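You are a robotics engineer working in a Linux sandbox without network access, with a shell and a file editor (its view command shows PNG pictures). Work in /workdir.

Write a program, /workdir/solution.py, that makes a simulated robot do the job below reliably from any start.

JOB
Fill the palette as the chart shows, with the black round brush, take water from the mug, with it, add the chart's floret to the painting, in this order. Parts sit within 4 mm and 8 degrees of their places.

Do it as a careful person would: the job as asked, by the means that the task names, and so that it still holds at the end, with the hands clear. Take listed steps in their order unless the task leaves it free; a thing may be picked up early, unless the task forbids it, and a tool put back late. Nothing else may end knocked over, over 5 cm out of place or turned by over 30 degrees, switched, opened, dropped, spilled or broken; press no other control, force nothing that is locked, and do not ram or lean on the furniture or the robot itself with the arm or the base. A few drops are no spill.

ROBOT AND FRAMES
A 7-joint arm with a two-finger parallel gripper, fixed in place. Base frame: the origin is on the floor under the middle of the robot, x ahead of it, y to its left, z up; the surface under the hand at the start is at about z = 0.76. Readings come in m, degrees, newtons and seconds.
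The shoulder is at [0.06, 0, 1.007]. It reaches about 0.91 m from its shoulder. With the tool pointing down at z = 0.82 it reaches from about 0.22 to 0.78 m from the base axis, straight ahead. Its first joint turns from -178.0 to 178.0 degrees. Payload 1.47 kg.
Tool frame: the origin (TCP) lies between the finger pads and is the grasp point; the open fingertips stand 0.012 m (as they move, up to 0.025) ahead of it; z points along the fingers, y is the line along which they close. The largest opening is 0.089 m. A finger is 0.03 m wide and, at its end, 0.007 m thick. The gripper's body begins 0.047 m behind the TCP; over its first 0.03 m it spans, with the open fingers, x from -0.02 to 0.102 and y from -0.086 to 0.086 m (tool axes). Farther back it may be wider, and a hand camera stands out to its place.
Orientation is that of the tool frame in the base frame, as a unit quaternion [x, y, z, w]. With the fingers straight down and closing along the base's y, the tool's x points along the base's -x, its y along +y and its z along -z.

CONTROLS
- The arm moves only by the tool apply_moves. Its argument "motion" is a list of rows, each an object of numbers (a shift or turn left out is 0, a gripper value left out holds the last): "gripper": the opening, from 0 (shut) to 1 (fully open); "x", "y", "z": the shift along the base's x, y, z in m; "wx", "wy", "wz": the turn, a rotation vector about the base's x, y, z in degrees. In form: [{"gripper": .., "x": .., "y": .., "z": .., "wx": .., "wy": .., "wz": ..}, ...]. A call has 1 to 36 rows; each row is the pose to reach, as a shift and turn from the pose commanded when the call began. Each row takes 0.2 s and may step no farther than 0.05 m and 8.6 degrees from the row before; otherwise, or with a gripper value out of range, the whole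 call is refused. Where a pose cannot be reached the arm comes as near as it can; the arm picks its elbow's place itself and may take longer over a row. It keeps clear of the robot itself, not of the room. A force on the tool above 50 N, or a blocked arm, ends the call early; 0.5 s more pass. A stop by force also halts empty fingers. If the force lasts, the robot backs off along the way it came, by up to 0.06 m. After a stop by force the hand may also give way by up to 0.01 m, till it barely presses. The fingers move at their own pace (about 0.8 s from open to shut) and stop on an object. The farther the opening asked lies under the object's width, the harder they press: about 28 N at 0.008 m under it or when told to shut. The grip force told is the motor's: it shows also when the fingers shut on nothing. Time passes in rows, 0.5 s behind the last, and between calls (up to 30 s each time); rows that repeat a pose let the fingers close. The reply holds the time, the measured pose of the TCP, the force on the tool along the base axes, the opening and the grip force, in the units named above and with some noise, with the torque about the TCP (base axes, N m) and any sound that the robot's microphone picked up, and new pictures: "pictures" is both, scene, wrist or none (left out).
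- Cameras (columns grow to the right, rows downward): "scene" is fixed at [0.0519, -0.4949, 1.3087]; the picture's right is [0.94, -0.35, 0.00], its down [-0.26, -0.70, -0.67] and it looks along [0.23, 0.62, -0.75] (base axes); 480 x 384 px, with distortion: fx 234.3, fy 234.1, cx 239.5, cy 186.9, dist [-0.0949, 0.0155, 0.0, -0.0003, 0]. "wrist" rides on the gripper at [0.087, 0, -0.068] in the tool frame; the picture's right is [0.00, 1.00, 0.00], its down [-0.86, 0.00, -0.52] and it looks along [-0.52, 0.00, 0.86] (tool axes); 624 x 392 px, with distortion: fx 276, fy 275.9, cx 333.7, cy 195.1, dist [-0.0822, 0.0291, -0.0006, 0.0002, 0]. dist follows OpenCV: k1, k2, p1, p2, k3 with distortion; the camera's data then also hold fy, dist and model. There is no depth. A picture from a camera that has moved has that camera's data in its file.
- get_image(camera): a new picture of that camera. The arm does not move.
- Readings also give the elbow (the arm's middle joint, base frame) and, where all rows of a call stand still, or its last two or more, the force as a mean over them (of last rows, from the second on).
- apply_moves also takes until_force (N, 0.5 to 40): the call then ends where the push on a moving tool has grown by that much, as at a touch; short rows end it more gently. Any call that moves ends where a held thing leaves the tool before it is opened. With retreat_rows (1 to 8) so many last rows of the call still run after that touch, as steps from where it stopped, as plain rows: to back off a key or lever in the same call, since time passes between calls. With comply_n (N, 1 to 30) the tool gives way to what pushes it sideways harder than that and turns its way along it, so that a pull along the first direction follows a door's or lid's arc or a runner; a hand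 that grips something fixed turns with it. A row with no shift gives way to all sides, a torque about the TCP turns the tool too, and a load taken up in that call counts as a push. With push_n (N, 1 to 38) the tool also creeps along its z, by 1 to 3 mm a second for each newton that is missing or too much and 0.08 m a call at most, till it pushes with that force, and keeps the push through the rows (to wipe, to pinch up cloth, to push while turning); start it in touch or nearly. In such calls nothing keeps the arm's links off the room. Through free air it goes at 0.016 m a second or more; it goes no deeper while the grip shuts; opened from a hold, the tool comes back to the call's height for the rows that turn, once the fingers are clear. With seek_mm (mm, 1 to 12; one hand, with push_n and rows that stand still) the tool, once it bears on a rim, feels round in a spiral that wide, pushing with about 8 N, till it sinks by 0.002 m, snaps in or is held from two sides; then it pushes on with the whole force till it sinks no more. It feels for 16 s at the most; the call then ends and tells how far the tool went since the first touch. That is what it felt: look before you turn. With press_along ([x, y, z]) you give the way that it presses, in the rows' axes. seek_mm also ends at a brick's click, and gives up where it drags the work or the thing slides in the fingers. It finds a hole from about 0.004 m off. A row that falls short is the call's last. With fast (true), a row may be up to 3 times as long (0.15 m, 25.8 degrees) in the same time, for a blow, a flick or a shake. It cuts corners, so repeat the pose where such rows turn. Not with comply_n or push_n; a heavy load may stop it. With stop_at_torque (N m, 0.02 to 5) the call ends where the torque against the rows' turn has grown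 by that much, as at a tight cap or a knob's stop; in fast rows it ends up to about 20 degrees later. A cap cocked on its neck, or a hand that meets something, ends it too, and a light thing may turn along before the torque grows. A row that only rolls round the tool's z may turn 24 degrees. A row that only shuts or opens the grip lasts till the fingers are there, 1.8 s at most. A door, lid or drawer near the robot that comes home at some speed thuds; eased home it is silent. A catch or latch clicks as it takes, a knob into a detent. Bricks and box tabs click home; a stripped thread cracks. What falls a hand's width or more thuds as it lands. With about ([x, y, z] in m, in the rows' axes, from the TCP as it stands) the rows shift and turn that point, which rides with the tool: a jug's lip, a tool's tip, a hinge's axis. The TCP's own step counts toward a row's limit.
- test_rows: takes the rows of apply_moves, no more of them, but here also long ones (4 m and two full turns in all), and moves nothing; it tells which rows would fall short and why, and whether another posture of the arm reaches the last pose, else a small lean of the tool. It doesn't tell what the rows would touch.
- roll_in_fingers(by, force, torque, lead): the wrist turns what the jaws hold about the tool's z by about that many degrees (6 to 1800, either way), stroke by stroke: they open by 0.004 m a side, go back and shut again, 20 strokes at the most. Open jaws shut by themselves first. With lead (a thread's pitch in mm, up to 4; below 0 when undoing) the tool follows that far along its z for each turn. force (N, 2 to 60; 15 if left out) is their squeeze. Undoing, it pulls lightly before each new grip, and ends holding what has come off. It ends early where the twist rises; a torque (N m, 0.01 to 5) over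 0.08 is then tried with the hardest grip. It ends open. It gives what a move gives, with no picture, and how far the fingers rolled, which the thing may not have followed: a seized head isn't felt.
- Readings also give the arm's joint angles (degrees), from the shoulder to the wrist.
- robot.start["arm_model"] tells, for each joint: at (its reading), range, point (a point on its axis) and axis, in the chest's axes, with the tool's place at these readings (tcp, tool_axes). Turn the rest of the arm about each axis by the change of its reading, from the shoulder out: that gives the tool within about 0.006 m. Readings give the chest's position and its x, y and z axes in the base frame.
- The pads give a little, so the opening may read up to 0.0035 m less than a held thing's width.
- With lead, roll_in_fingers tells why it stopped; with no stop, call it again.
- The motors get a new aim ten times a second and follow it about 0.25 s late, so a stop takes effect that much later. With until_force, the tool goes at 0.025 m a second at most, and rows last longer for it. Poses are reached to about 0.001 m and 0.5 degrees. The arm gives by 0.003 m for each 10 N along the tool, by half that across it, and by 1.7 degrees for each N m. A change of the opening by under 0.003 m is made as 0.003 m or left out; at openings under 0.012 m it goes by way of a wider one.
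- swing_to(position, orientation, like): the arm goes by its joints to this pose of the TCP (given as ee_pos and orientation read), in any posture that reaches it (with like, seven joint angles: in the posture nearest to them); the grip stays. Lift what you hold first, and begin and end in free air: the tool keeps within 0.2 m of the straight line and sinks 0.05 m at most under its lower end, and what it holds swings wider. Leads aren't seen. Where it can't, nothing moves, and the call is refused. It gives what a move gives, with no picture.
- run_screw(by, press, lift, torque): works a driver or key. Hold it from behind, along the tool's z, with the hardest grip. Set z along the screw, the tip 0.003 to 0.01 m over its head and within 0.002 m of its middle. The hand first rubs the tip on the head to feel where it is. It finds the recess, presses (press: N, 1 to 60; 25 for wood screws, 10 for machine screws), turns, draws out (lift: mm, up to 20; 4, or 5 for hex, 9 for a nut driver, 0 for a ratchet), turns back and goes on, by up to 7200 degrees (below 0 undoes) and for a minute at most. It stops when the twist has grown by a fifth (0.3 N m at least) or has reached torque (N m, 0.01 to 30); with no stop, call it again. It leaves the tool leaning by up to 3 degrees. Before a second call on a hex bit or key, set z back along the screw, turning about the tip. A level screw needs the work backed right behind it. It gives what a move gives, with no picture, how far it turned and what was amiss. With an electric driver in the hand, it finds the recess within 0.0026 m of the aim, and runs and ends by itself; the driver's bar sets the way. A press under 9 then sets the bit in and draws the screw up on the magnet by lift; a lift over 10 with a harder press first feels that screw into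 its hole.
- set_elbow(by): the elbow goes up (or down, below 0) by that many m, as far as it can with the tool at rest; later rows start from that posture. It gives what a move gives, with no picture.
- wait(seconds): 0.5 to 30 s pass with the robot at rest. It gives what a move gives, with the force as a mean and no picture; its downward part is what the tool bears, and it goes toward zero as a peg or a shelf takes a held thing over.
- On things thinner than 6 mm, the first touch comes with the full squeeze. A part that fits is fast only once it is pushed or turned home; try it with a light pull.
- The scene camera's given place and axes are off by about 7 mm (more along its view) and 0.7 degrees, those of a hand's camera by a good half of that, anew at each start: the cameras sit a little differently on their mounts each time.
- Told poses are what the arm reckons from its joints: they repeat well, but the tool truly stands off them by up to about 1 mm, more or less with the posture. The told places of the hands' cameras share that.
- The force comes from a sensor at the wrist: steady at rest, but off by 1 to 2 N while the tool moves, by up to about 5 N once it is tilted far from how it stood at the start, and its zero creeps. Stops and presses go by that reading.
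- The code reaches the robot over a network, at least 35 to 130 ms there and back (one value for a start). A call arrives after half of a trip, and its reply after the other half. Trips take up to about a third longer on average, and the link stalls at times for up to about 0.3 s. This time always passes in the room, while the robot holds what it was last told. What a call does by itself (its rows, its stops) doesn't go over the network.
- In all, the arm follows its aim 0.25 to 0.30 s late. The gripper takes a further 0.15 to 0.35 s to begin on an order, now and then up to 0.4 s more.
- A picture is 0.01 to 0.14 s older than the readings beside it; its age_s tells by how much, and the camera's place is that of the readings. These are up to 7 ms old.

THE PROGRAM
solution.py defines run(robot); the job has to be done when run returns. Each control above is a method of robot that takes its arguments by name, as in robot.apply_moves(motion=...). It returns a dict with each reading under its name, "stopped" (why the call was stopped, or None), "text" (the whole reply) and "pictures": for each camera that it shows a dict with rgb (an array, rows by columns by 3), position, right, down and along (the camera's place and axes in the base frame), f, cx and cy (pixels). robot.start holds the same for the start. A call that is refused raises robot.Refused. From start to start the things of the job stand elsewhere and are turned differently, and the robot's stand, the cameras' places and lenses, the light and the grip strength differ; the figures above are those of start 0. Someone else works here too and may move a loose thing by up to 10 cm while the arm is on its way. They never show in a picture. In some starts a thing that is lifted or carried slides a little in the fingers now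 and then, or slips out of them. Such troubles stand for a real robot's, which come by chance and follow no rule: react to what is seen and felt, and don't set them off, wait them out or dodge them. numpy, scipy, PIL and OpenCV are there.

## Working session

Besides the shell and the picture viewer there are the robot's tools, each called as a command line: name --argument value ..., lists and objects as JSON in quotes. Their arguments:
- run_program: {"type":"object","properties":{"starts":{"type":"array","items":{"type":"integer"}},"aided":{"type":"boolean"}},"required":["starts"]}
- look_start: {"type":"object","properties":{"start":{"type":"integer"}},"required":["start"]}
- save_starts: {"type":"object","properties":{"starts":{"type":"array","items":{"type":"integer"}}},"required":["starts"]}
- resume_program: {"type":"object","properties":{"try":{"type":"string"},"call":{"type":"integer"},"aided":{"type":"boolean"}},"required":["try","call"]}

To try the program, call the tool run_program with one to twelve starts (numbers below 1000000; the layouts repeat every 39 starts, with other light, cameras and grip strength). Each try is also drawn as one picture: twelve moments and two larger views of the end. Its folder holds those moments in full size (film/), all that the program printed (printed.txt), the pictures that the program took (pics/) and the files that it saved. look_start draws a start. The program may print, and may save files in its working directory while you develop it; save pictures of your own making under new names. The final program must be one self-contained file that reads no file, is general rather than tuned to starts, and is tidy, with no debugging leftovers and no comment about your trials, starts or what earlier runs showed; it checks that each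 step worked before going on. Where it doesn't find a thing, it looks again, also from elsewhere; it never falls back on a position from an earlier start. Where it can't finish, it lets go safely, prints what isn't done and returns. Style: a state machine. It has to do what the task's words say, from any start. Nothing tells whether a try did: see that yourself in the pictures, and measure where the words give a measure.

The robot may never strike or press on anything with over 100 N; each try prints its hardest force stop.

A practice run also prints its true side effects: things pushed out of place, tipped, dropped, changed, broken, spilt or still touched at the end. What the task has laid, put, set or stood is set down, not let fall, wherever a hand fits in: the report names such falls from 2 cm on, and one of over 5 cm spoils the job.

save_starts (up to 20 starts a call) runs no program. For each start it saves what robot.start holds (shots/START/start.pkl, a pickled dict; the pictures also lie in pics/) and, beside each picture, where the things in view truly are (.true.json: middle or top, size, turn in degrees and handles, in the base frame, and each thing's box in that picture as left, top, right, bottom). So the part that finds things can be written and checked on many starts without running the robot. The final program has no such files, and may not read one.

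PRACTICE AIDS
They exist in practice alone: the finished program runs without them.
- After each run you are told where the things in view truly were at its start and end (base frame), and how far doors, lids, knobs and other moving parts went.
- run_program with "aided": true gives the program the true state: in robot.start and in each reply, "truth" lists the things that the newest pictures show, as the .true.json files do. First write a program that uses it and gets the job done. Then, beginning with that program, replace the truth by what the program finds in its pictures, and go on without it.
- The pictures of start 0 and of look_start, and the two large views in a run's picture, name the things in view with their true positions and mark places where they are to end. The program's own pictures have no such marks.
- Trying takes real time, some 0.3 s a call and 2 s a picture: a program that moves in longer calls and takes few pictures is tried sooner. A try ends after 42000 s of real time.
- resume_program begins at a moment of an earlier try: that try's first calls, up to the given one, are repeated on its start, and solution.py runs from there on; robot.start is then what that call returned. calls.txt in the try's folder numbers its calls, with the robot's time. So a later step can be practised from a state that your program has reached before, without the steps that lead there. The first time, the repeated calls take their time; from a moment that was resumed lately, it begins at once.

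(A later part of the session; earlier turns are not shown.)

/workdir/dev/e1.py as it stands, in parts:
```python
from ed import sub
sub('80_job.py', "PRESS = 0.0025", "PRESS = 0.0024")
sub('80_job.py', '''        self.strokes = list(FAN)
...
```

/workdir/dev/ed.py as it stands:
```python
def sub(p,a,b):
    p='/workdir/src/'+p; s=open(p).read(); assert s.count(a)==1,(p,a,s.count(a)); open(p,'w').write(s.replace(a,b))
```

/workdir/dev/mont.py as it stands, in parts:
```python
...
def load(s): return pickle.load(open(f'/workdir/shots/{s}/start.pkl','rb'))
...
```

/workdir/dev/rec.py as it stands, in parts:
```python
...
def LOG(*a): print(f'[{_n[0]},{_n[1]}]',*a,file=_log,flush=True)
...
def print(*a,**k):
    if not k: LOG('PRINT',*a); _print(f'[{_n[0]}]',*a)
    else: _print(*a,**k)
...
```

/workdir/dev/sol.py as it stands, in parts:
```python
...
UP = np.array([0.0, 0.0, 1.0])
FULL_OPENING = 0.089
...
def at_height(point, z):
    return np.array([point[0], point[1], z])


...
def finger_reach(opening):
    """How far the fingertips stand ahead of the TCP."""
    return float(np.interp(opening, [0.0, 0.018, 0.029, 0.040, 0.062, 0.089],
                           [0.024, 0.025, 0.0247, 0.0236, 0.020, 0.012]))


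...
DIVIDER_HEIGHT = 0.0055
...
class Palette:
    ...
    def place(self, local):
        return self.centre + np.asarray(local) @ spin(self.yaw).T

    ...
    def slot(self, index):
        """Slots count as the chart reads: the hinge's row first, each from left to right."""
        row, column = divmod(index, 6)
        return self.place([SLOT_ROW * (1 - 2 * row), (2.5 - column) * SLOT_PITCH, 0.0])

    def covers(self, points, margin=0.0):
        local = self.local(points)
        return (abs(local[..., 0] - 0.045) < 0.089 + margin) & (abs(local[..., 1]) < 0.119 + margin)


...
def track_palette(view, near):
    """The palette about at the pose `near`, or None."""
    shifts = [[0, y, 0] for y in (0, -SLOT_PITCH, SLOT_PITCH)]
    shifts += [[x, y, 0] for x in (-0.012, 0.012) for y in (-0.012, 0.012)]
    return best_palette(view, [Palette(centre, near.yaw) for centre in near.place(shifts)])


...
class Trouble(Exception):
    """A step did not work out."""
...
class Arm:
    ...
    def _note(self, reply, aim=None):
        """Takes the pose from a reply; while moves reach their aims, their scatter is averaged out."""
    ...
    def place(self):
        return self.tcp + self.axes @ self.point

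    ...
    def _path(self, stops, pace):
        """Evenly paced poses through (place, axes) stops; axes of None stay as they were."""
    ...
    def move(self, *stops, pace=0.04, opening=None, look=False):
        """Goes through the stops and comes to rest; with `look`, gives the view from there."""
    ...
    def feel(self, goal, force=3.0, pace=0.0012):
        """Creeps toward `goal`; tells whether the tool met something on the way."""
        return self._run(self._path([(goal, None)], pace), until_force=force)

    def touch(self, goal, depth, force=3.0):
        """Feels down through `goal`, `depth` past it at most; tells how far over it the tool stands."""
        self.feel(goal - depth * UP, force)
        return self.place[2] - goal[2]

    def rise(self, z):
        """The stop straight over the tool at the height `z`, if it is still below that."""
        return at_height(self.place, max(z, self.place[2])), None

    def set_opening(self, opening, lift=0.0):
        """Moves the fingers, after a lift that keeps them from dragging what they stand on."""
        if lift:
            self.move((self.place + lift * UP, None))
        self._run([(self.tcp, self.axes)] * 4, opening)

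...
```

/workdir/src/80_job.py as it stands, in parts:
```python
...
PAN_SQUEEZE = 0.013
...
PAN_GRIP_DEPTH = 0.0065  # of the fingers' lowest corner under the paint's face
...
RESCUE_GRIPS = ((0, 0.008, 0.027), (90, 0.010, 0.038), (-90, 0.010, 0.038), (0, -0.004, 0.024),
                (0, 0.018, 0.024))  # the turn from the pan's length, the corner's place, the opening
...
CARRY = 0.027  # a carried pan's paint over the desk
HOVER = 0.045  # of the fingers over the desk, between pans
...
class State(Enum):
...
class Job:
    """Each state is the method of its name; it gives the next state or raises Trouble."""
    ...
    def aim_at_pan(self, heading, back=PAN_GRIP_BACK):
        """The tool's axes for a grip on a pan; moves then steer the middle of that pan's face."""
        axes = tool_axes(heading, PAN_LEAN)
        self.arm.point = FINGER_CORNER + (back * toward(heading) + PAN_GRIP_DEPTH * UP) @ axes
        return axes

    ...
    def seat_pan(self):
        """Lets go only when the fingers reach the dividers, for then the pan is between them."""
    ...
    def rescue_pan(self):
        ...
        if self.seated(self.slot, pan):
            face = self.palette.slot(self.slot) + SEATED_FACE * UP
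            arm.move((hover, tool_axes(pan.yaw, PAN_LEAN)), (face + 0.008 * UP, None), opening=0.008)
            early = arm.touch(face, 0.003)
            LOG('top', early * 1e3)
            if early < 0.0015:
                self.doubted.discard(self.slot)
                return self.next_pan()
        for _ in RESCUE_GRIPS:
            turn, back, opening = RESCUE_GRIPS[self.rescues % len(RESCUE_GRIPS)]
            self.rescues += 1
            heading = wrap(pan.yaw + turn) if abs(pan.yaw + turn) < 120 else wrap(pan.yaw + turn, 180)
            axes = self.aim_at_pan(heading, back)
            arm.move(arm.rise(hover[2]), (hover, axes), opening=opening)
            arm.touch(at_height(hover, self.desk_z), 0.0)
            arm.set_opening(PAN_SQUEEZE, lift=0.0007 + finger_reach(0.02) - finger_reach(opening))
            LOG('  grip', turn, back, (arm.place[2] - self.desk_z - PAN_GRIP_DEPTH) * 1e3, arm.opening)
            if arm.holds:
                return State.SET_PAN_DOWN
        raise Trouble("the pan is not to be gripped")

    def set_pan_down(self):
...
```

View /workdir/v/a.png

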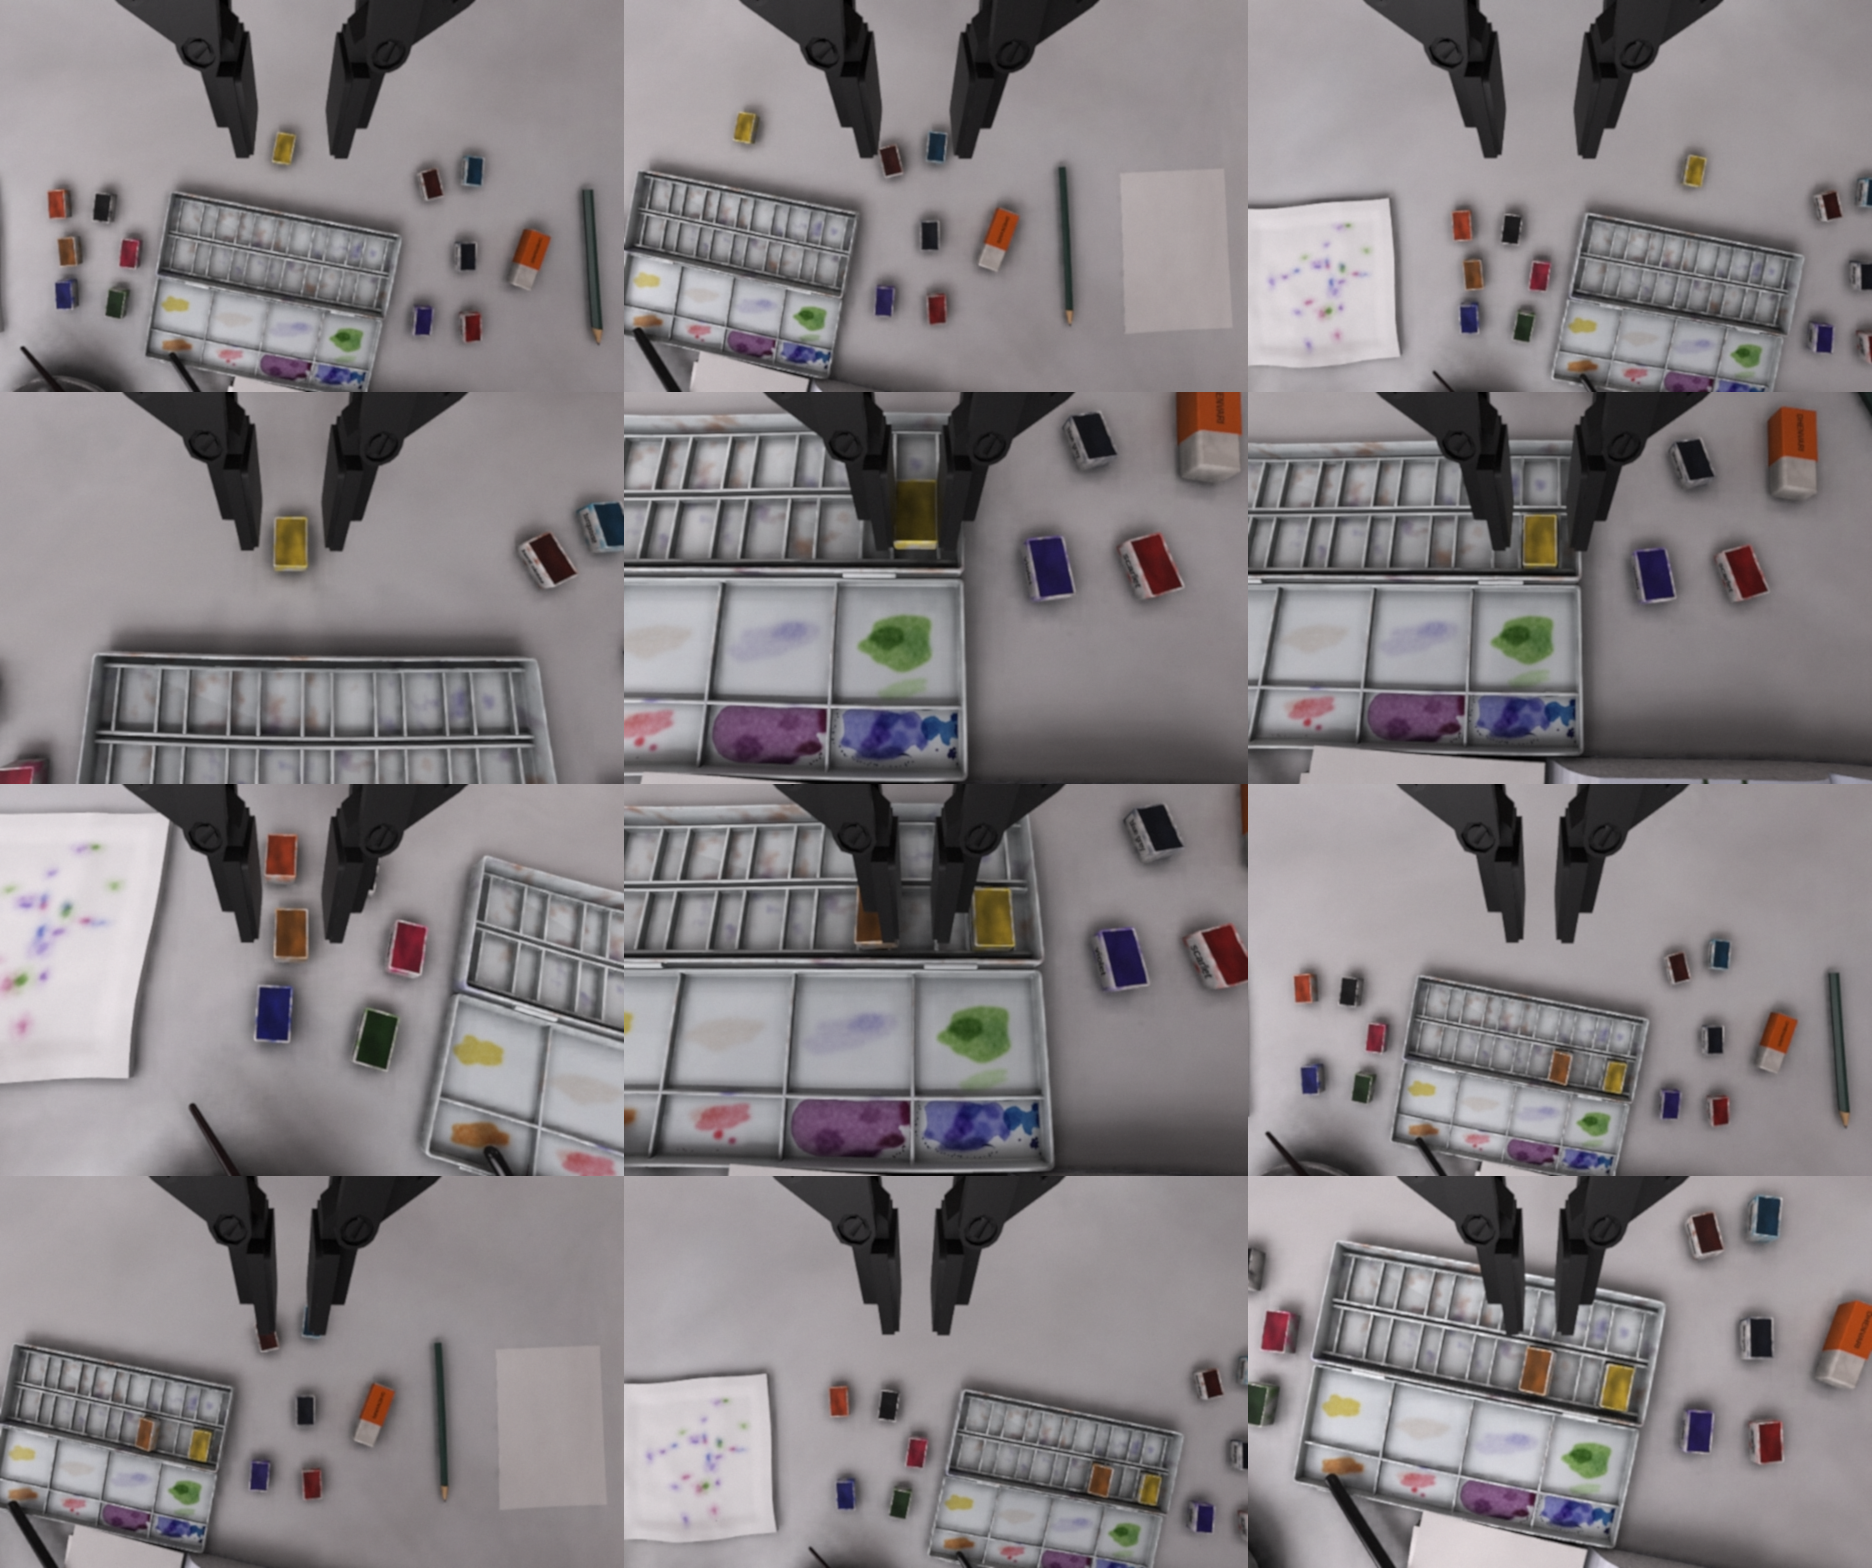

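View /workdir/v/b.png

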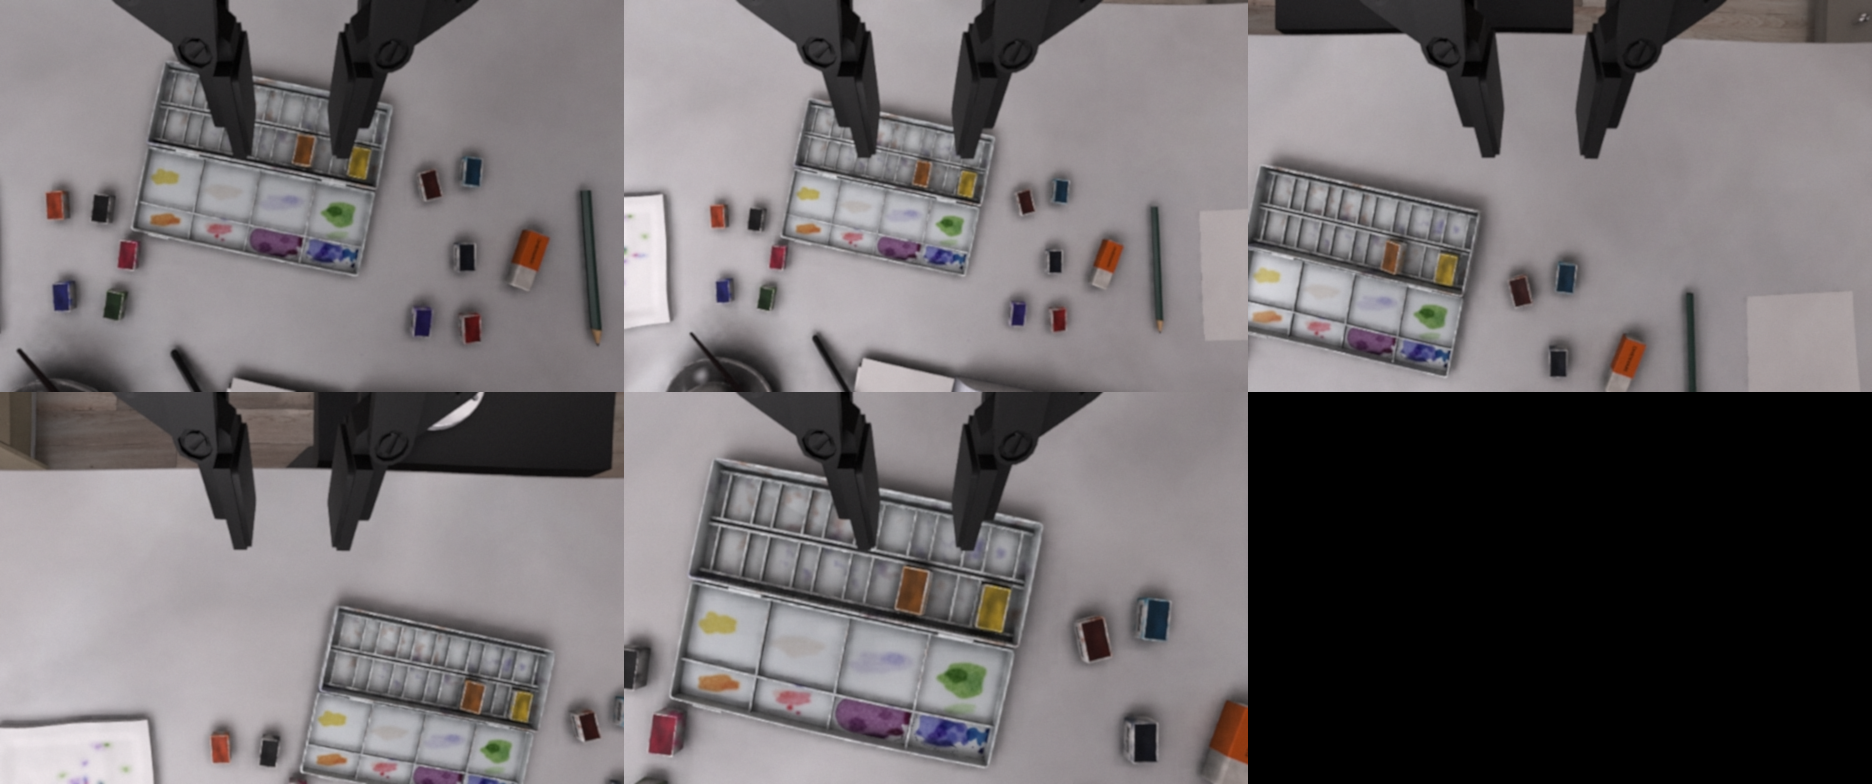

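```bash
cd /workdir; cat src/20_palette.py | sed -n 1,200p; cat src/30_pans.py; cat dev/build.sh; ls dev
```

```text
# ---------------------------------------------------------------- the palette

SLOT_PITCH = 0.0385
SLOT_ROW = 0.0194  # from the palette's middle line to the middle of a row
DIVIDER_HEIGHT = 0.0055
FLOOR_HEIGHT = 0.0012


def palette_lines(spacing):
    """Points on the bright tops of the palette's walls, and the way that each wall runs.

    The origin is amid the slots, level with the dividers' tops; x points to the open lid.
    """
    crosswise = [(y * SLOT_PITCH + side * 0.0115, 0.0, row * 0.007, row * 0.032)
                 for y in np.arange(-2.5, 3) for side in (-1, 1) for row in (-1, 1)]
    crosswise += [(y, 0.0064, -0.038, 0.038) for y in (-0.1184, 0.1184)]
    crosswise += [(y, 0.0024, 0.053, 0.128) for y in (-0.1183, 0.1183)]
    crosswise += [(y, -0.0008, 0.053, 0.128) for y in (-0.0592, -0.0001, 0.0579)]
    lengthwise = [(x, 0.0, -0.11, 0.11) for x in (-0.0365, -0.0023, 0.0023, 0.0365)]
    lengthwise += [(x, z, -0.11, 0.11) for x, z in
                   ((-0.0431, 0.0064), (0.0431, 0.0064), (0.1042, -0.0005), (0.1329, 0.0024))]
    points, ways = [], []
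    for axis, lines in enumerate((crosswise, lengthwise)):
        for place, z, first, last in lines:
            for run in np.linspace(first, last, int(abs(last - first) / spacing) + 1):
                points.append([run, place, z] if axis == 0 else [place, run, z])
                ways.append(np.eye(3)[axis])
    return np.array(points), np.array(ways)


WALL_POINTS, WALL_WAYS = palette_lines(0.006)


@dataclass
class Palette:
    centre: np.ndarray
    yaw: float

    def place(self, local):
        return self.centre + np.asarray(local) @ spin(self.yaw).T

    def local(self, points):
        return (points - self.centre) @ spin(self.yaw)

    def slot(self, index):
        """Slots count as the chart reads: the hinge's row first, each from left to right."""
        row, column = divmod(index, 6)
        return self.place([SLOT_ROW * (1 - 2 * row), (2.5 - column) * SLOT_PITCH, 0.0])

    def covers(self, points, margin=0.0):
        local = self.local(points)
        return (abs(local[..., 0] - 0.045) < 0.089 + margin) & (abs(local[..., 1]) < 0.119 + margin)


def spot_palette(view, z):
    """The few poses at the height `z` in which the palette's walls best match a view's dark lines.

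    From afar a wall shows by the shade along its foot rather than by its bright top.
    """
    step, reach = 0.002, 90
    plan = Plan(view, view.on_level(view.middle, z), np.array([0.22, 0.3]) + reach * step, step)
    shade = np.log(plan.grey + 10)
    lines = np.clip(blur(shade, 3.0) - blur(shade, 1.0), -0.08, 0.08) * plan.seen
    model = palette_lines(step)[0]
    found = []
    for yaw in np.arange(-180, 180, 2.0):
        cells = np.round((model @ spin(yaw).T)[:, :2] / step).astype(int) + reach
        stencil = np.zeros((2 * reach + 1, 2 * reach + 1), np.float32)
        stencil[cells[:, 0], cells[:, 1]] = 1
        _, score, _, (column, row) = cv2.minMaxLoc(cv2.matchTemplate(lines, stencil, cv2.TM_CCORR))
        found.append((score, Palette(plan.points[row + reach, column + reach], float(yaw))))
    return [palette for _, palette in sorted(found, key=lambda entry: -entry[0])[:8]]


def ridges(view, pixels, normals, offsets):
    """How much each place along each normal looks like a thin bright line."""
    shade = np.log(blur(view.grey, 0.8) + 10)
    left, top, right = (read_at(shade, pixels[:, None] + normals[:, None] * (offsets + side)[..., None])
                        for side in (-2, 0, 2))
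    return top - np.maximum(left, right) / 2 - (left + right) / 4


def wall_normals(view, palette):
    """Each wall point's pixel, the wall's normal there, and whether the point is in view."""
    points = palette.place(WALL_POINTS)
    pixels = view.project(points)
    ways = unit(view.project(palette.place(WALL_POINTS + 1e-4 * WALL_WAYS)) - pixels + 1e-12)
    return pixels, ways[:, ::-1] * [-1, 1], view.shows(points)


def snap_palette(view, guess):
    """The pose within a centimetre and a few degrees of `guess` with most walls on bright lines."""
    step = 0.0003
    pixels, normals, shown = wall_normals(view, guess)
    across = WALL_WAYS[:, [1, 0, 2]]
    gain = ((view.project(guess.place(WALL_POINTS + step * across)) - pixels) * normals).sum(axis=1)
    table = np.clip(ridges(view, pixels, normals, gain[:, None] * np.arange(-70, 71)), -0.02, 0.08)
    table *= shown[:, None]
    lever = np.cross(WALL_POINTS, across)[:, 2] / step
    shifts = np.arange(-35, 36)
    found = []
    for turn in np.arange(-3, 3.01, 0.25):
        cells = 70 + np.round(lever * np.radians(turn)).astype(int)[:, None] + shifts
        scores = across[:, :2].T @ np.take_along_axis(table, cells, axis=1)
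        shift = np.append(shifts[scores.argmax(axis=1)] * step, 0)
        found.append((scores.max(axis=1).sum(), Palette(guess.place(shift), guess.yaw + turn)))
    return max(found, key=lambda entry: entry[0])[1]


def match_walls(view, palette, reach):
    """For wall points with a bright line within `reach` pixels: index, that pixel, its normal."""
    pixels, normals, shown = wall_normals(view, palette)
    offsets = np.arange(-reach, reach + 0.01, 0.5)
    shift, height = peaks(ridges(view, pixels, normals, offsets), offsets)
    good = np.flatnonzero((height > 0.02) & (abs(shift) < reach - 0.25) & shown)
    return good, (pixels + normals * shift[:, None])[good], normals[good]


def wall_misfit(view, palette, matches):
    index, pixels, normals = matches
    return ((view.project(palette.place(WALL_POINTS[index])) - pixels) * normals).sum(axis=1)


def fit_palette(view, guess):
    """The palette's pose refined in one view, and the share of its walls that bear it out."""
    guess = snap_palette(view, guess)
    pose = np.append(guess.centre, guess.yaw)
    for reach in (3.0, 2.0, 1.5):
        matches = match_walls(view, Palette(pose[:3], pose[3]), reach)
        if len(matches[0]) < 40:
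            return guess, 0.0
        fit = least_squares(
            lambda p: np.append(wall_misfit(view, Palette(p[:3], p[3]), matches),
                                (p[2] - guess.centre[2]) * 100),
            pose, x_scale=[1e-3, 1e-3, 1e-3, 0.5], loss="cauchy", f_scale=0.5, max_nfev=20)
        pose = fit.x
    palette = Palette(pose[:3], float(pose[3]))
    return palette, (abs(fit.fun) < 0.7).sum() / max(view.shows(palette.place(WALL_POINTS)).sum(), 100)


def best_palette(view, guesses):
    """The best fit from among the guesses, or None if none is borne out."""
    palette, share = max((fit_palette(view, guess) for guess in guesses), key=lambda fit: fit[1])
    LOG('share', round(share, 2))
    return palette if share > 0.4 else None


def track_palette(view, near):
    """The palette about at the pose `near`, or None."""
    shifts = [[0, y, 0] for y in (0, -SLOT_PITCH, SLOT_PITCH)]
    shifts += [[x, y, 0] for x in (-0.012, 0.012) for y in (-0.012, 0.012)]
    return best_palette(view, [Palette(centre, near.yaw) for centre in near.place(shifts)])


def lid_walls(view, palette):
    """How strongly lines show where the walls of the open lid would be."""
    pixels, normals, shown = wall_normals(view, palette)
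    lid = shown & (WALL_POINTS[:, 0] > 0.05)
    contrast = np.ptp(ridges(view, pixels[lid], normals[lid], np.arange(-2.5, 3, 0.5)), axis=1)
    return np.clip(contrast - 0.03, 0, 0.1).sum()


def find_palette(view):
    """The palette anywhere in the view, or None.

    It may seem nearer or farther than it is, and only its lid tells which way round it lies.
    """
    heights = DESK_Z + DIVIDER_HEIGHT + np.linspace(-0.024, 0.024, 5)
    palette = best_palette(view, [guess for z in heights for guess in spot_palette(view, z)])
    if palette is None:
        return None
    return max((Palette(palette.centre, wrap(palette.yaw + turn)) for turn in (0, 180)),
               key=lambda palette: lid_walls(view, palette))


def measure_mount(views, palettes, mount):
    """The camera's mount that makes the palette stand in one place in all views, and that place."""
    matches = [match_walls(view, palette, 1.5) for view, palette in zip(views, palettes)]

    def misfit(p):
        errors = []
        for view, match, play in zip(views, matches, p[10:].reshape(-1, 3)):
            view.remount(mount + p[:6])
            errors.append(wall_misfit(view, Palette(p[6:9] + play, np.degrees(p[9])), match))
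        errors = np.concatenate(errors)
        softened = 0.4 * np.sign(errors) * np.sqrt(np.log1p((errors / 0.4) ** 2))
        return np.concatenate([softened, p[10:] * 1000, p[:6] * 30])

    start = np.concatenate([np.zeros(6), palettes[0].centre, [np.radians(palettes[0].yaw)],
                            np.ravel([one.centre - palettes[0].centre for one in palettes])])
    p = least_squares(misfit, start, x_scale=1e-3, max_nfev=40).x
    return mount + p[:6], Palette(p[6:9], float(np.degrees(p[9]))), float(abs(p[10:]).max())


def dabbing_spot(view, palette):
    """A spot off the middle of that mixing well of the lid whose paint is nearest to violet."""
    wells = palette.place([[0.076, 0.059 * y, FLOOR_HEIGHT - DIVIDER_HEIGHT] for y in np.arange(-1.5, 2)])
    _, green, blue = view.colour(wells).T
    return wells[(blue / (green + 1)).argmax()] + spin(palette.yaw) @ [0.012, 0.012, 0]

# ---------------------------------------------------------------- the pans

PAN_HEIGHT = 0.0087  # of the paint's face over the pan's foot
PAINT_HALF = np.array([0.0136, 0.0081])  # half the length and width of that face


@dataclass
class Pan:
    centre: np.ndarray  # the middle of the paint's face
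    yaw: float  # the way that its length runs
    colour: np.ndarray  # as a share of white


def fit_pan(view, centre, yaw, slack=0.0012):
    """A pan's level paint face fitted by its four edges, or None if there is no such face."""
    along = np.linspace(-0.75, 0.75, 9)
    stations = np.array([[side, t] for side in (-1, 1) for t in along]
                        + [[t, side] for side in (-1, 1) for t in along])
    normals = np.trunc(stations)
    core = np.array([[a, b] for a in along for b in along]) * 0.85
    centre, half = np.array(centre, float), PAINT_HALF.copy()
    white = Plan(view, centre, 0.05, 0.002).white()
    for reach in (0.003, 0.002, 0.0012, 0.0012):
        axes = spin(yaw)[:, :2].T
        inside = view.colour(centre + core * PAINT_HALF @ axes) / white
        colour = np.median(inside, axis=0)
        weights = np.maximum(1 - colour, 0.02) ** 2
        offsets = np.arange(-reach - 0.0006, reach + 0.00061, 0.0002)
        edge = centre + stations * half @ axes
        across = view.colour(edge[:, None] + (normals @ axes)[:, None] * offsets[:, None])
        paler = np.sqrt(np.maximum((across / white - colour) @ weights / weights.sum(), 0) + 0.1)
        shift, rise = peaks(paler[:, 6:] - paler[:, :-6], offsets[3:-3])
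        shown = view.shows(edge)
        arms = stations * half
        design = np.column_stack([normals, arms[:, 0] * normals[:, 1] - arms[:, 1] * normals[:, 0],
                                  abs(normals)])
        damping = np.diag([0.01, 0.01, 1e-6, 0.3, 0.3])
        trust = found = 1.0 * (shown & (rise > 0.025))
        for _ in range(4):
            change = np.linalg.solve((design.T * trust) @ design + damping,
                                     (design.T * trust) @ shift + damping[:, 3:] @ (PAINT_HALF - half))
            miss = shift - design @ change
            trust = found / (1 + (miss / (0.25 * reach)) ** 2)
        centre, yaw, half = centre + change[:2] @ axes, yaw + np.degrees(change[2]), half + change[3:]
    on_edge = (found * (abs(miss) < 0.5 * slack)).reshape(4, -1).sum(axis=1)
    even = np.percentile((abs(inside - colour) / (0.09 + 0.3 * colour)).max(axis=1), 85) < 1
    if on_edge.min() < 3 or on_edge.sum() < 26 or abs(half - PAINT_HALF).max() > slack or not even:
        return None
    colour = inside.mean(axis=0) * white / Plan(view, centre, 0.15, 0.003).white()
    return Pan(centre, float(yaw), colour)


def colour_features(colours):
    """Colours as points whose distances tell paints apart: mostly by hue, a little by depth."""
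    logs = np.log(np.asarray(colours) + 0.05)
    return logs - 0.6 * logs.mean(axis=-1, keepdims=True)


def paint_patches(plan, white):
    """Centre and yaw of each patch of one deep colour that is about as large as a pan's face."""
    tone = blur(plan.rgb / white.astype(np.float32), 0.0007 / plan.step)
    features = colour_features(tone)
    deep = (tone.min(axis=2) < 0.42) & plan.seen
    room = cv2.distanceTransform(deep.astype(np.uint8), cv2.DIST_L2, 5) * plan.step
    span = int(0.03 / plan.step)
    patches = []
    for _ in range(200):
        row, column = np.unravel_index(room.argmax(), room.shape)
        if room[row, column] < 0.005:
            break
        top, left = max(row - span, 0), max(column - span, 0)
        window = np.s_[top:row + span, left:column + span]
        close = np.linalg.norm(plan.points[window] - plan.points[row, column], axis=2) < 0.004
        unlike = np.linalg.norm(features[window] - np.median(features[window][close], axis=0), axis=2)
        room[window][close] = 0
        for limit in (0.28, 0.42):
            alike = cv2.morphologyEx((unlike < limit).astype(np.uint8), cv2.MORPH_OPEN,
                                     disc(0.003 / plan.step))
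            labels = cv2.connectedComponents(alike)[1]
            patch = (labels == labels[row - top, column - left]) & (alike > 0)
            room[window][patch & (unlike < 0.28)] = 0
            if 0.5 < patch.sum() * plan.step ** 2 / (4 * PAINT_HALF.prod()) < 1.7:
                (x, y), (length, width), yaw = cv2.minAreaRect(
                    (plan.points[window][patch][:, :2] * 1000).astype(np.float32))
                patches.append((np.array([x / 1000, y / 1000, plan.points[0, 0, 2]]),
                                wrap(yaw if length > width else yaw + 90, 180)))
    return patches


def find_pans(view, centre, half, slack=0.0012):
    """The pans whose faces are level with `centre` and within `half` of it."""
    plan = Plan(view, centre, half, 0.001)
    pans = []
    for place, yaw in paint_patches(plan, plan.white()):
        if all(apart(place, other.centre) > 0.012 for other in pans):
            pans += filter(None, [fit_pan(view, place, yaw, slack)])
    return pans


def pan_slide(view, centre, yaw):
    """How far a pan in the fingers lies ahead of `centre`, by each end of its face; or None."""
    across = centre + np.linspace(-0.005, 0.005, 9)[:, None] * toward(yaw + 90)
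    offsets = np.arange(0.004, 0.024, 0.0002)
    slides = []
    for end in (1, -1):
        shade = view.colour(across + (end * offsets)[:, None, None] * toward(yaw)).mean(axis=1)
        paler = np.sqrt(shade[:, shade[0].argmin()] / np.median(view.grey))
        place, rise = peaks((paler[6:] - paler[:-6])[None], offsets[3:-3])
        if rise[0] < 0.06:
            return None
        slides.append(end * (place[0] - PAINT_HALF[0]))
    return np.array(slides)


#!/bin/sh
# build.sh [dev]: concatenate sources
cd /workdir; cat src/[0-9]*.py > dev/sol.py
if [ -n "$1" ]; then cat dev/sol.py dev/$1.py > solution.py; else cp dev/sol.py solution.py; fi
sed -i "1i def LOG(*a): pass" dev/sol.py
P3.npy
build.sh
chk.py
creep.py
drop.py
e1.py
ed.py
exp1.py
exp2.py
exp3.py
final.sh
fitpal.py
fl2.py
florets.py
g1.py
g2.py
g3.py
g4.py
g5.py
g6.py
g7.py
g8.py
g9.py
geo.py
kin.py
lib0.py
mont.py
pv.py
rec.py
show.py
sol.py
sol2.py
sol_old.py
t1.py
t10.py
t11.py
t12.py
t13.py
t14.py
t15.py
t16.py
t17.py
t18.py
t19.py
t2.py
t20.py
t21.py
t22.py
t23.py
t24.py
t25.py
t26.py
t3.py
t4.py
t5.py
t6.py
t7.py
t8.py
t9.py
truth.py
unused.py
```

```bash
cd /workdir && cat dev/rec.py dev/drop.py dev/ed.py dev/final.sh; cat src/10_base.py
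```

```text
import pickle, sys
np.set_printoptions(suppress=True,precision=2,linewidth=170)
_log=open('log.txt','w'); _n=[0,0]; _cl=open('calls.log','w')
def LOG(*a): print(f'[{_n[0]},{_n[1]}]',*a,file=_log,flush=True)
class Rec:
    def __init__(s,r):
        s.r=r; s.start=r.start; s.Refused=r.Refused
    def __getattr__(s,k):
        def f(**kw):
            _n[1]+=1
            o=getattr(s.r,k)(**kw)
            print(_n[1],np.array(o['ee_pos'])*1e3,o['contact_force'],o['opening'],bool(o['stopped']),file=_cl,flush=True)
            if o.get('pictures'):
                fr=sys._getframe(); tag='x'
                while fr:
                    if fr.f_code.co_name.upper() in State.__members__: tag=fr.f_code.co_name
                    fr=fr.f_back
                _n[0]+=1; pickle.dump(o,open(f'{_n[0]:03d}_{tag}.pkl','wb'))
            return o
        return f
_run=run; _print=print
def print(*a,**k):
    if not k: LOG('PRINT',*a); _print(f'[{_n[0]}]',*a)
    else: _print(*a,**k)
def run(robot): _run(Rec(robot))

import pickle, sys
np.set_printoptions(suppress=True,precision=2,linewidth=170)
_log=open('log.txt','w'); _n=[0,0]; _cl=open('calls.log','w')
def LOG(*a): print(f'[{_n[0]},{_n[1]}]',*a,file=_log,flush=True)
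class Rec:
    def __init__(s,r):
        s.r=r; s.start=r.start; s.Refused=r.Refused
    def __getattr__(s,k):
        def f(**kw):
            _n[1]+=1
            o=getattr(s.r,k)(**kw)
            print(_n[1],np.array(o['ee_pos'])*1e3,o['contact_force'],o['opening'],bool(o['stopped']),file=_cl,flush=True)
            if o.get('pictures'):
                fr=sys._getframe(); tag='x'
                while fr:
                    if fr.f_code.co_name.upper() in State.__members__: tag=fr.f_code.co_name
                    fr=fr.f_back
                _n[0]+=1; pickle.dump(o,open(f'{_n[0]:03d}_{tag}.pkl','wb'))
            return o
        return f
_run=run; _print=print
def print(*a,**k):
    if not k: LOG('PRINT',*a); _print(f'[{_n[0]}]',*a)
    else: _print(*a,**k)
def run(robot): _run(Rec(robot))
# practice only: open the fingers once at the n-th carry of the brush
_carry=Job.carry_tuft; _k=[0]
def carry(self,goal,axes):
    _k[0]+=1
    if _k[0]=={-1:1,0:1,1:3,2:13,3:5}[round(self.palette.centre[1]/.05)]:
        print('TEST DROP',_k[0]); self.arm.set_opening(.02); self.arm.set_opening(0.)
    return _carry(self,goal,axes)
Job.carry_tuft=carry
def sub(p,a,b):
    p='/workdir/src/'+p; s=open(p).read(); assert s.count(a)==1,(p,a,s.count(a)); open(p,'w').write(s.replace(a,b))
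#!/bin/sh
# final.sh: tidy solution.py (LOG lines stripped)
cd /workdir; sh dev/build.sh; cat src/[0-9]*.py | grep -v '^ *LOG(' > solution.py
python3 -m py_compile solution.py && awk 'length>110{print FILENAME": "FNR": "length}' solution.py; grep -n "LOG" solution.py
python3 -m pyflakes solution.py 2>/dev/null; wc -l solution.py
"""Fill the palette after the chart, wet the black brush in the mug and paint the floret.

Lengths are in metres and angles in degrees, in the base frame unless a name says otherwise.
All seeing is done with the wrist camera, whose mount is first measured against the palette.
"""
from collections import Counter
from contextlib import suppress
from dataclasses import dataclass
from enum import Enum, auto

import cv2
import numpy as np
from numpy.lib.stride_tricks import sliding_window_view
from scipy import ndimage
from scipy.optimize import least_squares, linear_sum_assignment
from scipy.spatial.transform import Rotation

# The robot and its desk.
DESK_Z = 0.76
SHOULDER = np.array([0.06, 0.0, 1.007])
UP = np.array([0.0, 0.0, 1.0])
FULL_OPENING = 0.089
LOOK_DOWN = 31.0  # the tool's lean at which the wrist camera looks straight down


# ---------------------------------------------------------------- geometry

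def unit(vector):
    return vector / np.linalg.norm(vector, axis=-1, keepdims=True)


def wrap(angle, period=360.0):
    return (angle + period / 2) % period - period / 2


def bearing(vector):
    return float(np.degrees(np.arctan2(vector[1], vector[0])))


def toward(angle):
    return np.array([np.cos(np.radians(angle)), np.sin(np.radians(angle)), 0.0])


def spin(angle):
    return np.column_stack([toward(angle), toward(angle + 90), UP])


def at_height(point, z):
    return np.array([point[0], point[1], z])


def apart(a, b):
    """Level distance between two points."""
    return float(np.hypot(a[0] - b[0], a[1] - b[1]))


def tool_axes(heading, lean):
    """The tool with its camera side toward `heading` and its fingers leaning that way."""
    return Rotation.from_euler("ZYX", [heading, -lean, 180], degrees=True).as_matrix()


def finger_reach(opening):
    """How far the fingertips stand ahead of the TCP."""
    return float(np.interp(opening, [0.0, 0.018, 0.029, 0.040, 0.062, 0.089],
                           [0.024, 0.025, 0.0247, 0.0236, 0.020, 0.012]))


def disc(radius):
    size = 2 * int(round(radius)) + 1
    return cv2.getStructuringElement(cv2.MORPH_ELLIPSE, (size, size))


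def blur(image, sigma):
    return cv2.GaussianBlur(image, (0, 0), sigma)


def read_at(image, pixels):
    """Interpolated values of an image at (column, row) places."""
    if image.ndim == 3:
        return np.stack([read_at(image[..., k], pixels) for k in range(3)], axis=-1)
    return ndimage.map_coordinates(image, [pixels[..., 1], pixels[..., 0]], order=1, mode="nearest")


def peaks(profiles, offsets):
    """Where each row of `profiles` is highest, to a fraction of a step, and how high."""
    rows = np.arange(len(profiles))
    best = profiles[:, 1:-1].argmax(axis=1) + 1
    before, top, after = (profiles[rows, best + k] for k in (-1, 0, 1))
    shift = np.clip((after - before) / np.maximum(2 * (2 * top - before - after), 1e-9), -1, 1)
    return offsets[best] + shift * (offsets[1] - offsets[0]), top


# ---------------------------------------------------------------- pictures

def told_mount(reply):
    """The wrist camera's place and rotation vector in the tool frame, as the robot tells them."""
    picture, tool = reply["pictures"]["wrist"], Rotation.from_quat(reply["orientation"])
    axes = Rotation.from_matrix(np.column_stack([picture["right"], picture["down"], picture["along"]]))
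    return np.append(tool.inv().apply(np.subtract(picture["position"], reply["ee_pos"])),
                     (tool.inv() * axes).as_rotvec())


class View:
    """A wrist picture with its camera, which sits at `mount` on the tool."""

    def __init__(self, reply, mount):
        picture = reply["pictures"]["wrist"]
        self.rgb = np.asarray(picture["rgb"], np.float32)
        self.grey = self.rgb.mean(axis=2)
        self.focal = np.array([picture["f"], picture.get("fy", picture["f"])])
        self.middle = np.array([picture["cx"], picture["cy"]])
        self.dist = np.array(picture.get("dist", np.zeros(5)), float)
        self.tcp = np.array(reply["ee_pos"], float)
        self.tool = Rotation.from_quat(reply["orientation"]).as_matrix()
        self.opening = reply["opening"]
        self.remount(mount)
        self.clear = self._beside_fingers()

    def remount(self, mount):
        self.eye = self.from_tool(mount[:3])
        self.axes = self.tool @ Rotation.from_rotvec(mount[3:]).as_matrix()

    def _beside_fingers(self):
        """1 in the pixels that show the room, 0 on the gripper and along the picture's edge."""
        mask = np.zeros(self.grey.shape, np.float32)
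        mask[3:-3, 3:-3] = 1
        tip, inner = finger_reach(self.opening), self.opening / 2 - 0.001
        parts = [(0.016, inner + 0.009, tip - 0.020, tip + 0.001),
                 (0.016, inner + 0.017, tip - 0.065, tip - 0.017),
                 (0.020, inner + 0.028, tip - 0.070, tip - 0.040),
                 (0.020, 0.075, tip - 0.075, tip - 0.058)]
        for side in (-1, 1):
            for half, outer, back, front in parts:
                corners = np.array([[x, side * y, z] for x in (-half, half)
                                    for y in (inner, outer) for z in (back, front)])
                outline = self.project(self.from_tool(corners)).round().astype(np.int32)
                cv2.fillConvexPoly(mask, cv2.convexHull(outline), 0)
        return mask

    def from_tool(self, points):
        return self.tcp + points @ self.tool.T

    def to_tool(self, points):
        return (points - self.tcp) @ self.tool

    def project(self, points):
        local = (points - self.eye) @ self.axes
        depth = np.maximum(local[..., 2], 1e-3)
        x, y = np.clip(local[..., 0] / depth, -3, 3), np.clip(local[..., 1] / depth, -3, 3)
        k1, k2, p1, p2, k3 = self.dist
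        r2 = x * x + y * y
        radial = 1 + r2 * (k1 + r2 * (k2 + r2 * k3))
        bent = np.stack([x * radial + 2 * p1 * x * y + p2 * (r2 + 2 * x * x),
                         y * radial + p1 * (r2 + 2 * y * y) + 2 * p2 * x * y], axis=-1)
        return bent * self.focal + self.middle

    def rays(self, pixels):
        bent = (np.asarray(pixels, float) - self.middle) / self.focal
        flat = cv2.undistortPoints(bent.reshape(-1, 1, 2), np.eye(3), self.dist).reshape(bent.shape)
        return unit(np.concatenate([flat, np.ones_like(flat[..., :1])], axis=-1)) @ self.axes.T

    def on_level(self, pixels, z):
        rays = self.rays(pixels)
        return self.eye + rays * ((z - self.eye[2]) / rays[..., 2:])

    def shows(self, points):
        return read_at(self.clear, self.project(np.atleast_2d(points))) > 0.99

    def colour(self, points):
        return read_at(self.rgb, self.project(points))

    def finger_offset(self):
        """How far along the tool's y the dark fingers show from where they should."""
        offsets = self.opening / 2 + 0.007 + np.arange(-0.004, 0.004, 0.0002)
        edges = []
        for side in (1, -1):
            points = np.array([[[0.013, side * y, z] for y in offsets]
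                               for z in np.linspace(0.012, 0.022, 8)])
            shade = np.log(self.colour(self.from_tool(points)).mean(axis=2) + 10)
            edges.append(np.median(peaks(shade[:, 6:] - shade[:, :-6], offsets[3:-3])[0]))
        return (edges[0] - edges[1]) / 2


class Plan:
    """A view redrawn as a map of the level plane through `centre`; rows run along x."""

    def __init__(self, view, centre, half, step):
        count = np.round(np.broadcast_to(half, 2) / step).astype(int)
        x, y = np.mgrid[-count[0]:count[0] + 1, -count[1]:count[1] + 1] * step
        self.step = step
        self.points = centre + np.stack([x, y, 0 * x], axis=-1)
        pixels = view.project(self.points).astype(np.float32)
        self.rgb = cv2.remap(view.rgb, pixels, None, cv2.INTER_LINEAR, borderMode=cv2.BORDER_REPLICATE)
        self.seen = cv2.remap(view.clear, pixels, None, cv2.INTER_LINEAR) > 0.99
        self.grey = self.rgb.mean(axis=2)

    def white(self):
        """The colour in which the pale desk shows."""
        pale = self.seen & (np.ptp(self.rgb, axis=2) < 0.3 * self.grey)
        if pale.sum() < 20:
            return np.full(3, 160.0)
        low, high = np.percentile(self.grey[pale], [50, 80])
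        return self.rgb[pale & (self.grey >= low) & (self.grey <= high)].mean(axis=0)

    def bare_spots(self, inside):
        """The unmarked points of a region, and how far each is from an edge, a mark or a thing."""
        inside = inside & self.seen
        tone = blur(self.rgb, 1.0)
        tone /= np.median(tone[inside], axis=0)
        bare = inside & (np.ptp(tone, axis=2) < 0.08) & (tone.min(axis=2) > 0.7)
        room = ndimage.distance_transform_edt(np.pad(bare, 1))[1:-1, 1:-1] * self.step
        return self.points[bare], room[bare]
```

```bash
cd /workdir && python3 - <<'E'
import pickle,glob
f=sorted(glob.glob('runs/026_start42/*seat_pan.pkl'))
for g in f[:6]:
    o=pickle.load(open(g,'rb'))
    print({k:v for k,v in o.items() if 'force' in k or 'torque' in k or k=='opening'})
print(list(o)); print(o['text'])
E
cat > dev/e2.py <<'E'
from ed import sub
sub('80_job.py', '''            arm.touch(at_height(hover, self.desk_z), 0.0)
            arm.set_opening(PAN_SQUEEZE, lift=0.0007 + finger_reach(0.02) - finger_reach(opening))
            LOG('  grip', turn, back, (arm.place[2] - self.desk_z - PAN_GRIP_DEPTH) * 1e3, arm.opening)
            if arm.holds:
                return State.SET_PAN_DOWN
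        raise Trouble("the pan is not to be gripped")
''', '''            LOG('  f0', arm.reply['contact_force'])
            drawn_in = finger_reach(0.02) - finger_reach(opening)
            arm.touch(lowest, drawn_in)
            arm.set_opening(PAN_SQUEEZE, lift=0.0007 + drawn_in)
            LOG('  grip', turn, back, (arm.place[2] - self.desk_z - PAN_GRIP_DEPTH) * 1e3, arm.opening)
            if arm.holds and self.lifts_alone():
                return State.SET_PAN_DOWN
            arm.set_opening(opening)
        raise Trouble("the pan is not to be gripped")

    def lifts_alone(self):
        """Tries the grip by a short lift, and goes back down if the palette comes along."""
        arm, start = self.arm, self.arm.place
        before = track_palette(arm.move(look=True), self.palette)
        after = track_palette(arm.move((start + 0.008 * UP, None), pace=0.004, look=True), self.palette)
        LOG('  lift', arm.reply['contact_force'], before and before.centre * 1e3, after and after.centre * 1e3)
        if before is None or (after and np.linalg.norm(after.centre - before.centre) < 0.003):
            return arm.holds
        arm.feel(start)
        return False
''')
sub('80_job.py', '''        for _ in RESCUE_GRIPS:
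''', '''        walls = DIVIDER_HEIGHT + PAN_GRIP_DEPTH if self.palette.covers(pan.centre) else 0.0
        lowest = at_height(hover, self.desk_z + walls)  # any lower, the fingers could take hold of the dividers
        for _ in RESCUE_GRIPS:
''')
E
python3 dev/e2.py
cat dev/rec.py > dev/pandrop.py; cat >> dev/pandrop.py <<'E'
# practice only: let every pan go once on its way over the palette; end when the palette is filled
_seat=Job.seat_pan; _done=set(); _rng=[]
def seat(self):
    if self.slot in _done: return _seat(self)
    if not _rng: _rng.append(np.random.default_rng(int(abs(self.palette.centre[0])*1e6)))
    _done.add(self.slot); arm=self.arm
    seat = self.palette.slot(self.slot) + PAN_GRIP_DEPTH * UP
    over = at_height(seat, self.desk_z + CARRY)
    axes=self.aim_at_pan(self.palette.yaw)
    poses=arm._path([arm.rise(over[2]), (over, axes)],0.03)
    ks=[k for k,(t,a) in enumerate(poses) if self.palette.covers(t+a@arm.point,0.025)]
    k=_rng[0].choice(ks[:-1] or ks); rows=[]
    for i,(tcp,ax) in enumerate((poses+poses[-1:]*2)[:k+4]):
        turn = Rotation.from_matrix(ax @ arm.axes.T).as_rotvec(degrees=True)
        row = dict(zip(("x", "y", "z", "wx", "wy", "wz"), map(float, [*tcp - arm.tcp, *turn])))
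        if i>=k: row['gripper']=.027/FULL_OPENING
        rows.append(row)
    arm._note(arm.robot.apply_moves(motion=rows[:36]))
    arm.move(arm.rise(self.desk_z+HOVER)); arm.set_opening(PAN_SQUEEZE)
    LOG('TESTDROP',self.slot,k,ks)
    return State.FIND_PANS
Job.seat_pan=seat
Job.feel_paper=lambda self: State.RETREAT
E
sh dev/build.sh pandrop
```

```text
{'contact_force': [-0.2, 0.3, 0.1], 'mean force': [-0.16, 0.31, 0.07], 'ft_torque': [-0.04, -0.02, -0.01], 'opening': 0.0187, 'grip_force': 22.5}
{'contact_force': [-0.1, 0.3, 0.0], 'mean force': [-0.45, 0.36, 0.34], 'ft_torque': [-0.04, -0.02, -0.01], 'opening': 0.0239, 'grip_force': 0.0}
{'contact_force': [-0.1, 0.0, 0.2], 'mean force': [0.05, 0.1, 0.05], 'ft_torque': [0.01, -0.02, 0.0], 'opening': 0.0187, 'grip_force': 21.7}
{'contact_force': [-0.1, 0.3, 0.0], 'mean force': [-0.06, 0.15, -0.03], 'ft_torque': [-0.04, -0.02, -0.01], 'opening': 0.0187, 'grip_force': 22.1}
{'contact_force': [0.1, 0.4, 0.1], 'mean force': [-0.3, 0.14, 0.31], 'ft_torque': [-0.05, 0.01, -0.02], 'opening': 0.0239, 'grip_force': 0.0}
{'contact_force': [-0.1, 0.4, 0.1], 'mean force': [-0.05, 0.32, 0.1], 'ft_torque': [-0.05, -0.02, -0.01], 'opening': 0.0187, 'grip_force': 21.8}
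['stopped', 'text', 't', 'ee_pos', 'orientation', 'contact_force', 'mean force', 'ft_torque', 'opening', 'grip_force', 'joint angles', 'elbow', "joints allow a turn about the tool's z of", 'chest position', 'chest axes', 'pictures']
t: 136.2
ee_pos: [0.5457, 0.0189, 0.8027]
orientation: [0.981, -0.095, 0.171, 0.016]
contact_force: [-0.1, 0.4, 0.1]
mean force: [-0.05, 0.32, 0.1]
ft_torque: [-0.05, -0.02, -0.01]
opening: 0.0187
grip_force: 21.8
joint angles: [32.2, 13.5, -27.6, 141.8, 4.1, 7.2, 13.4]
elbow: [0.169, 0.04, 1.2811]
joints allow a turn about the tool's z of: [210.0, -240.0]
chest position: [0.0, 0.0, 1.0071]
chest axes: [[1.0, 0.0, 0.0], [0.0, 1.0, 0.0], [0.0, 0.0, 1.0]]
```

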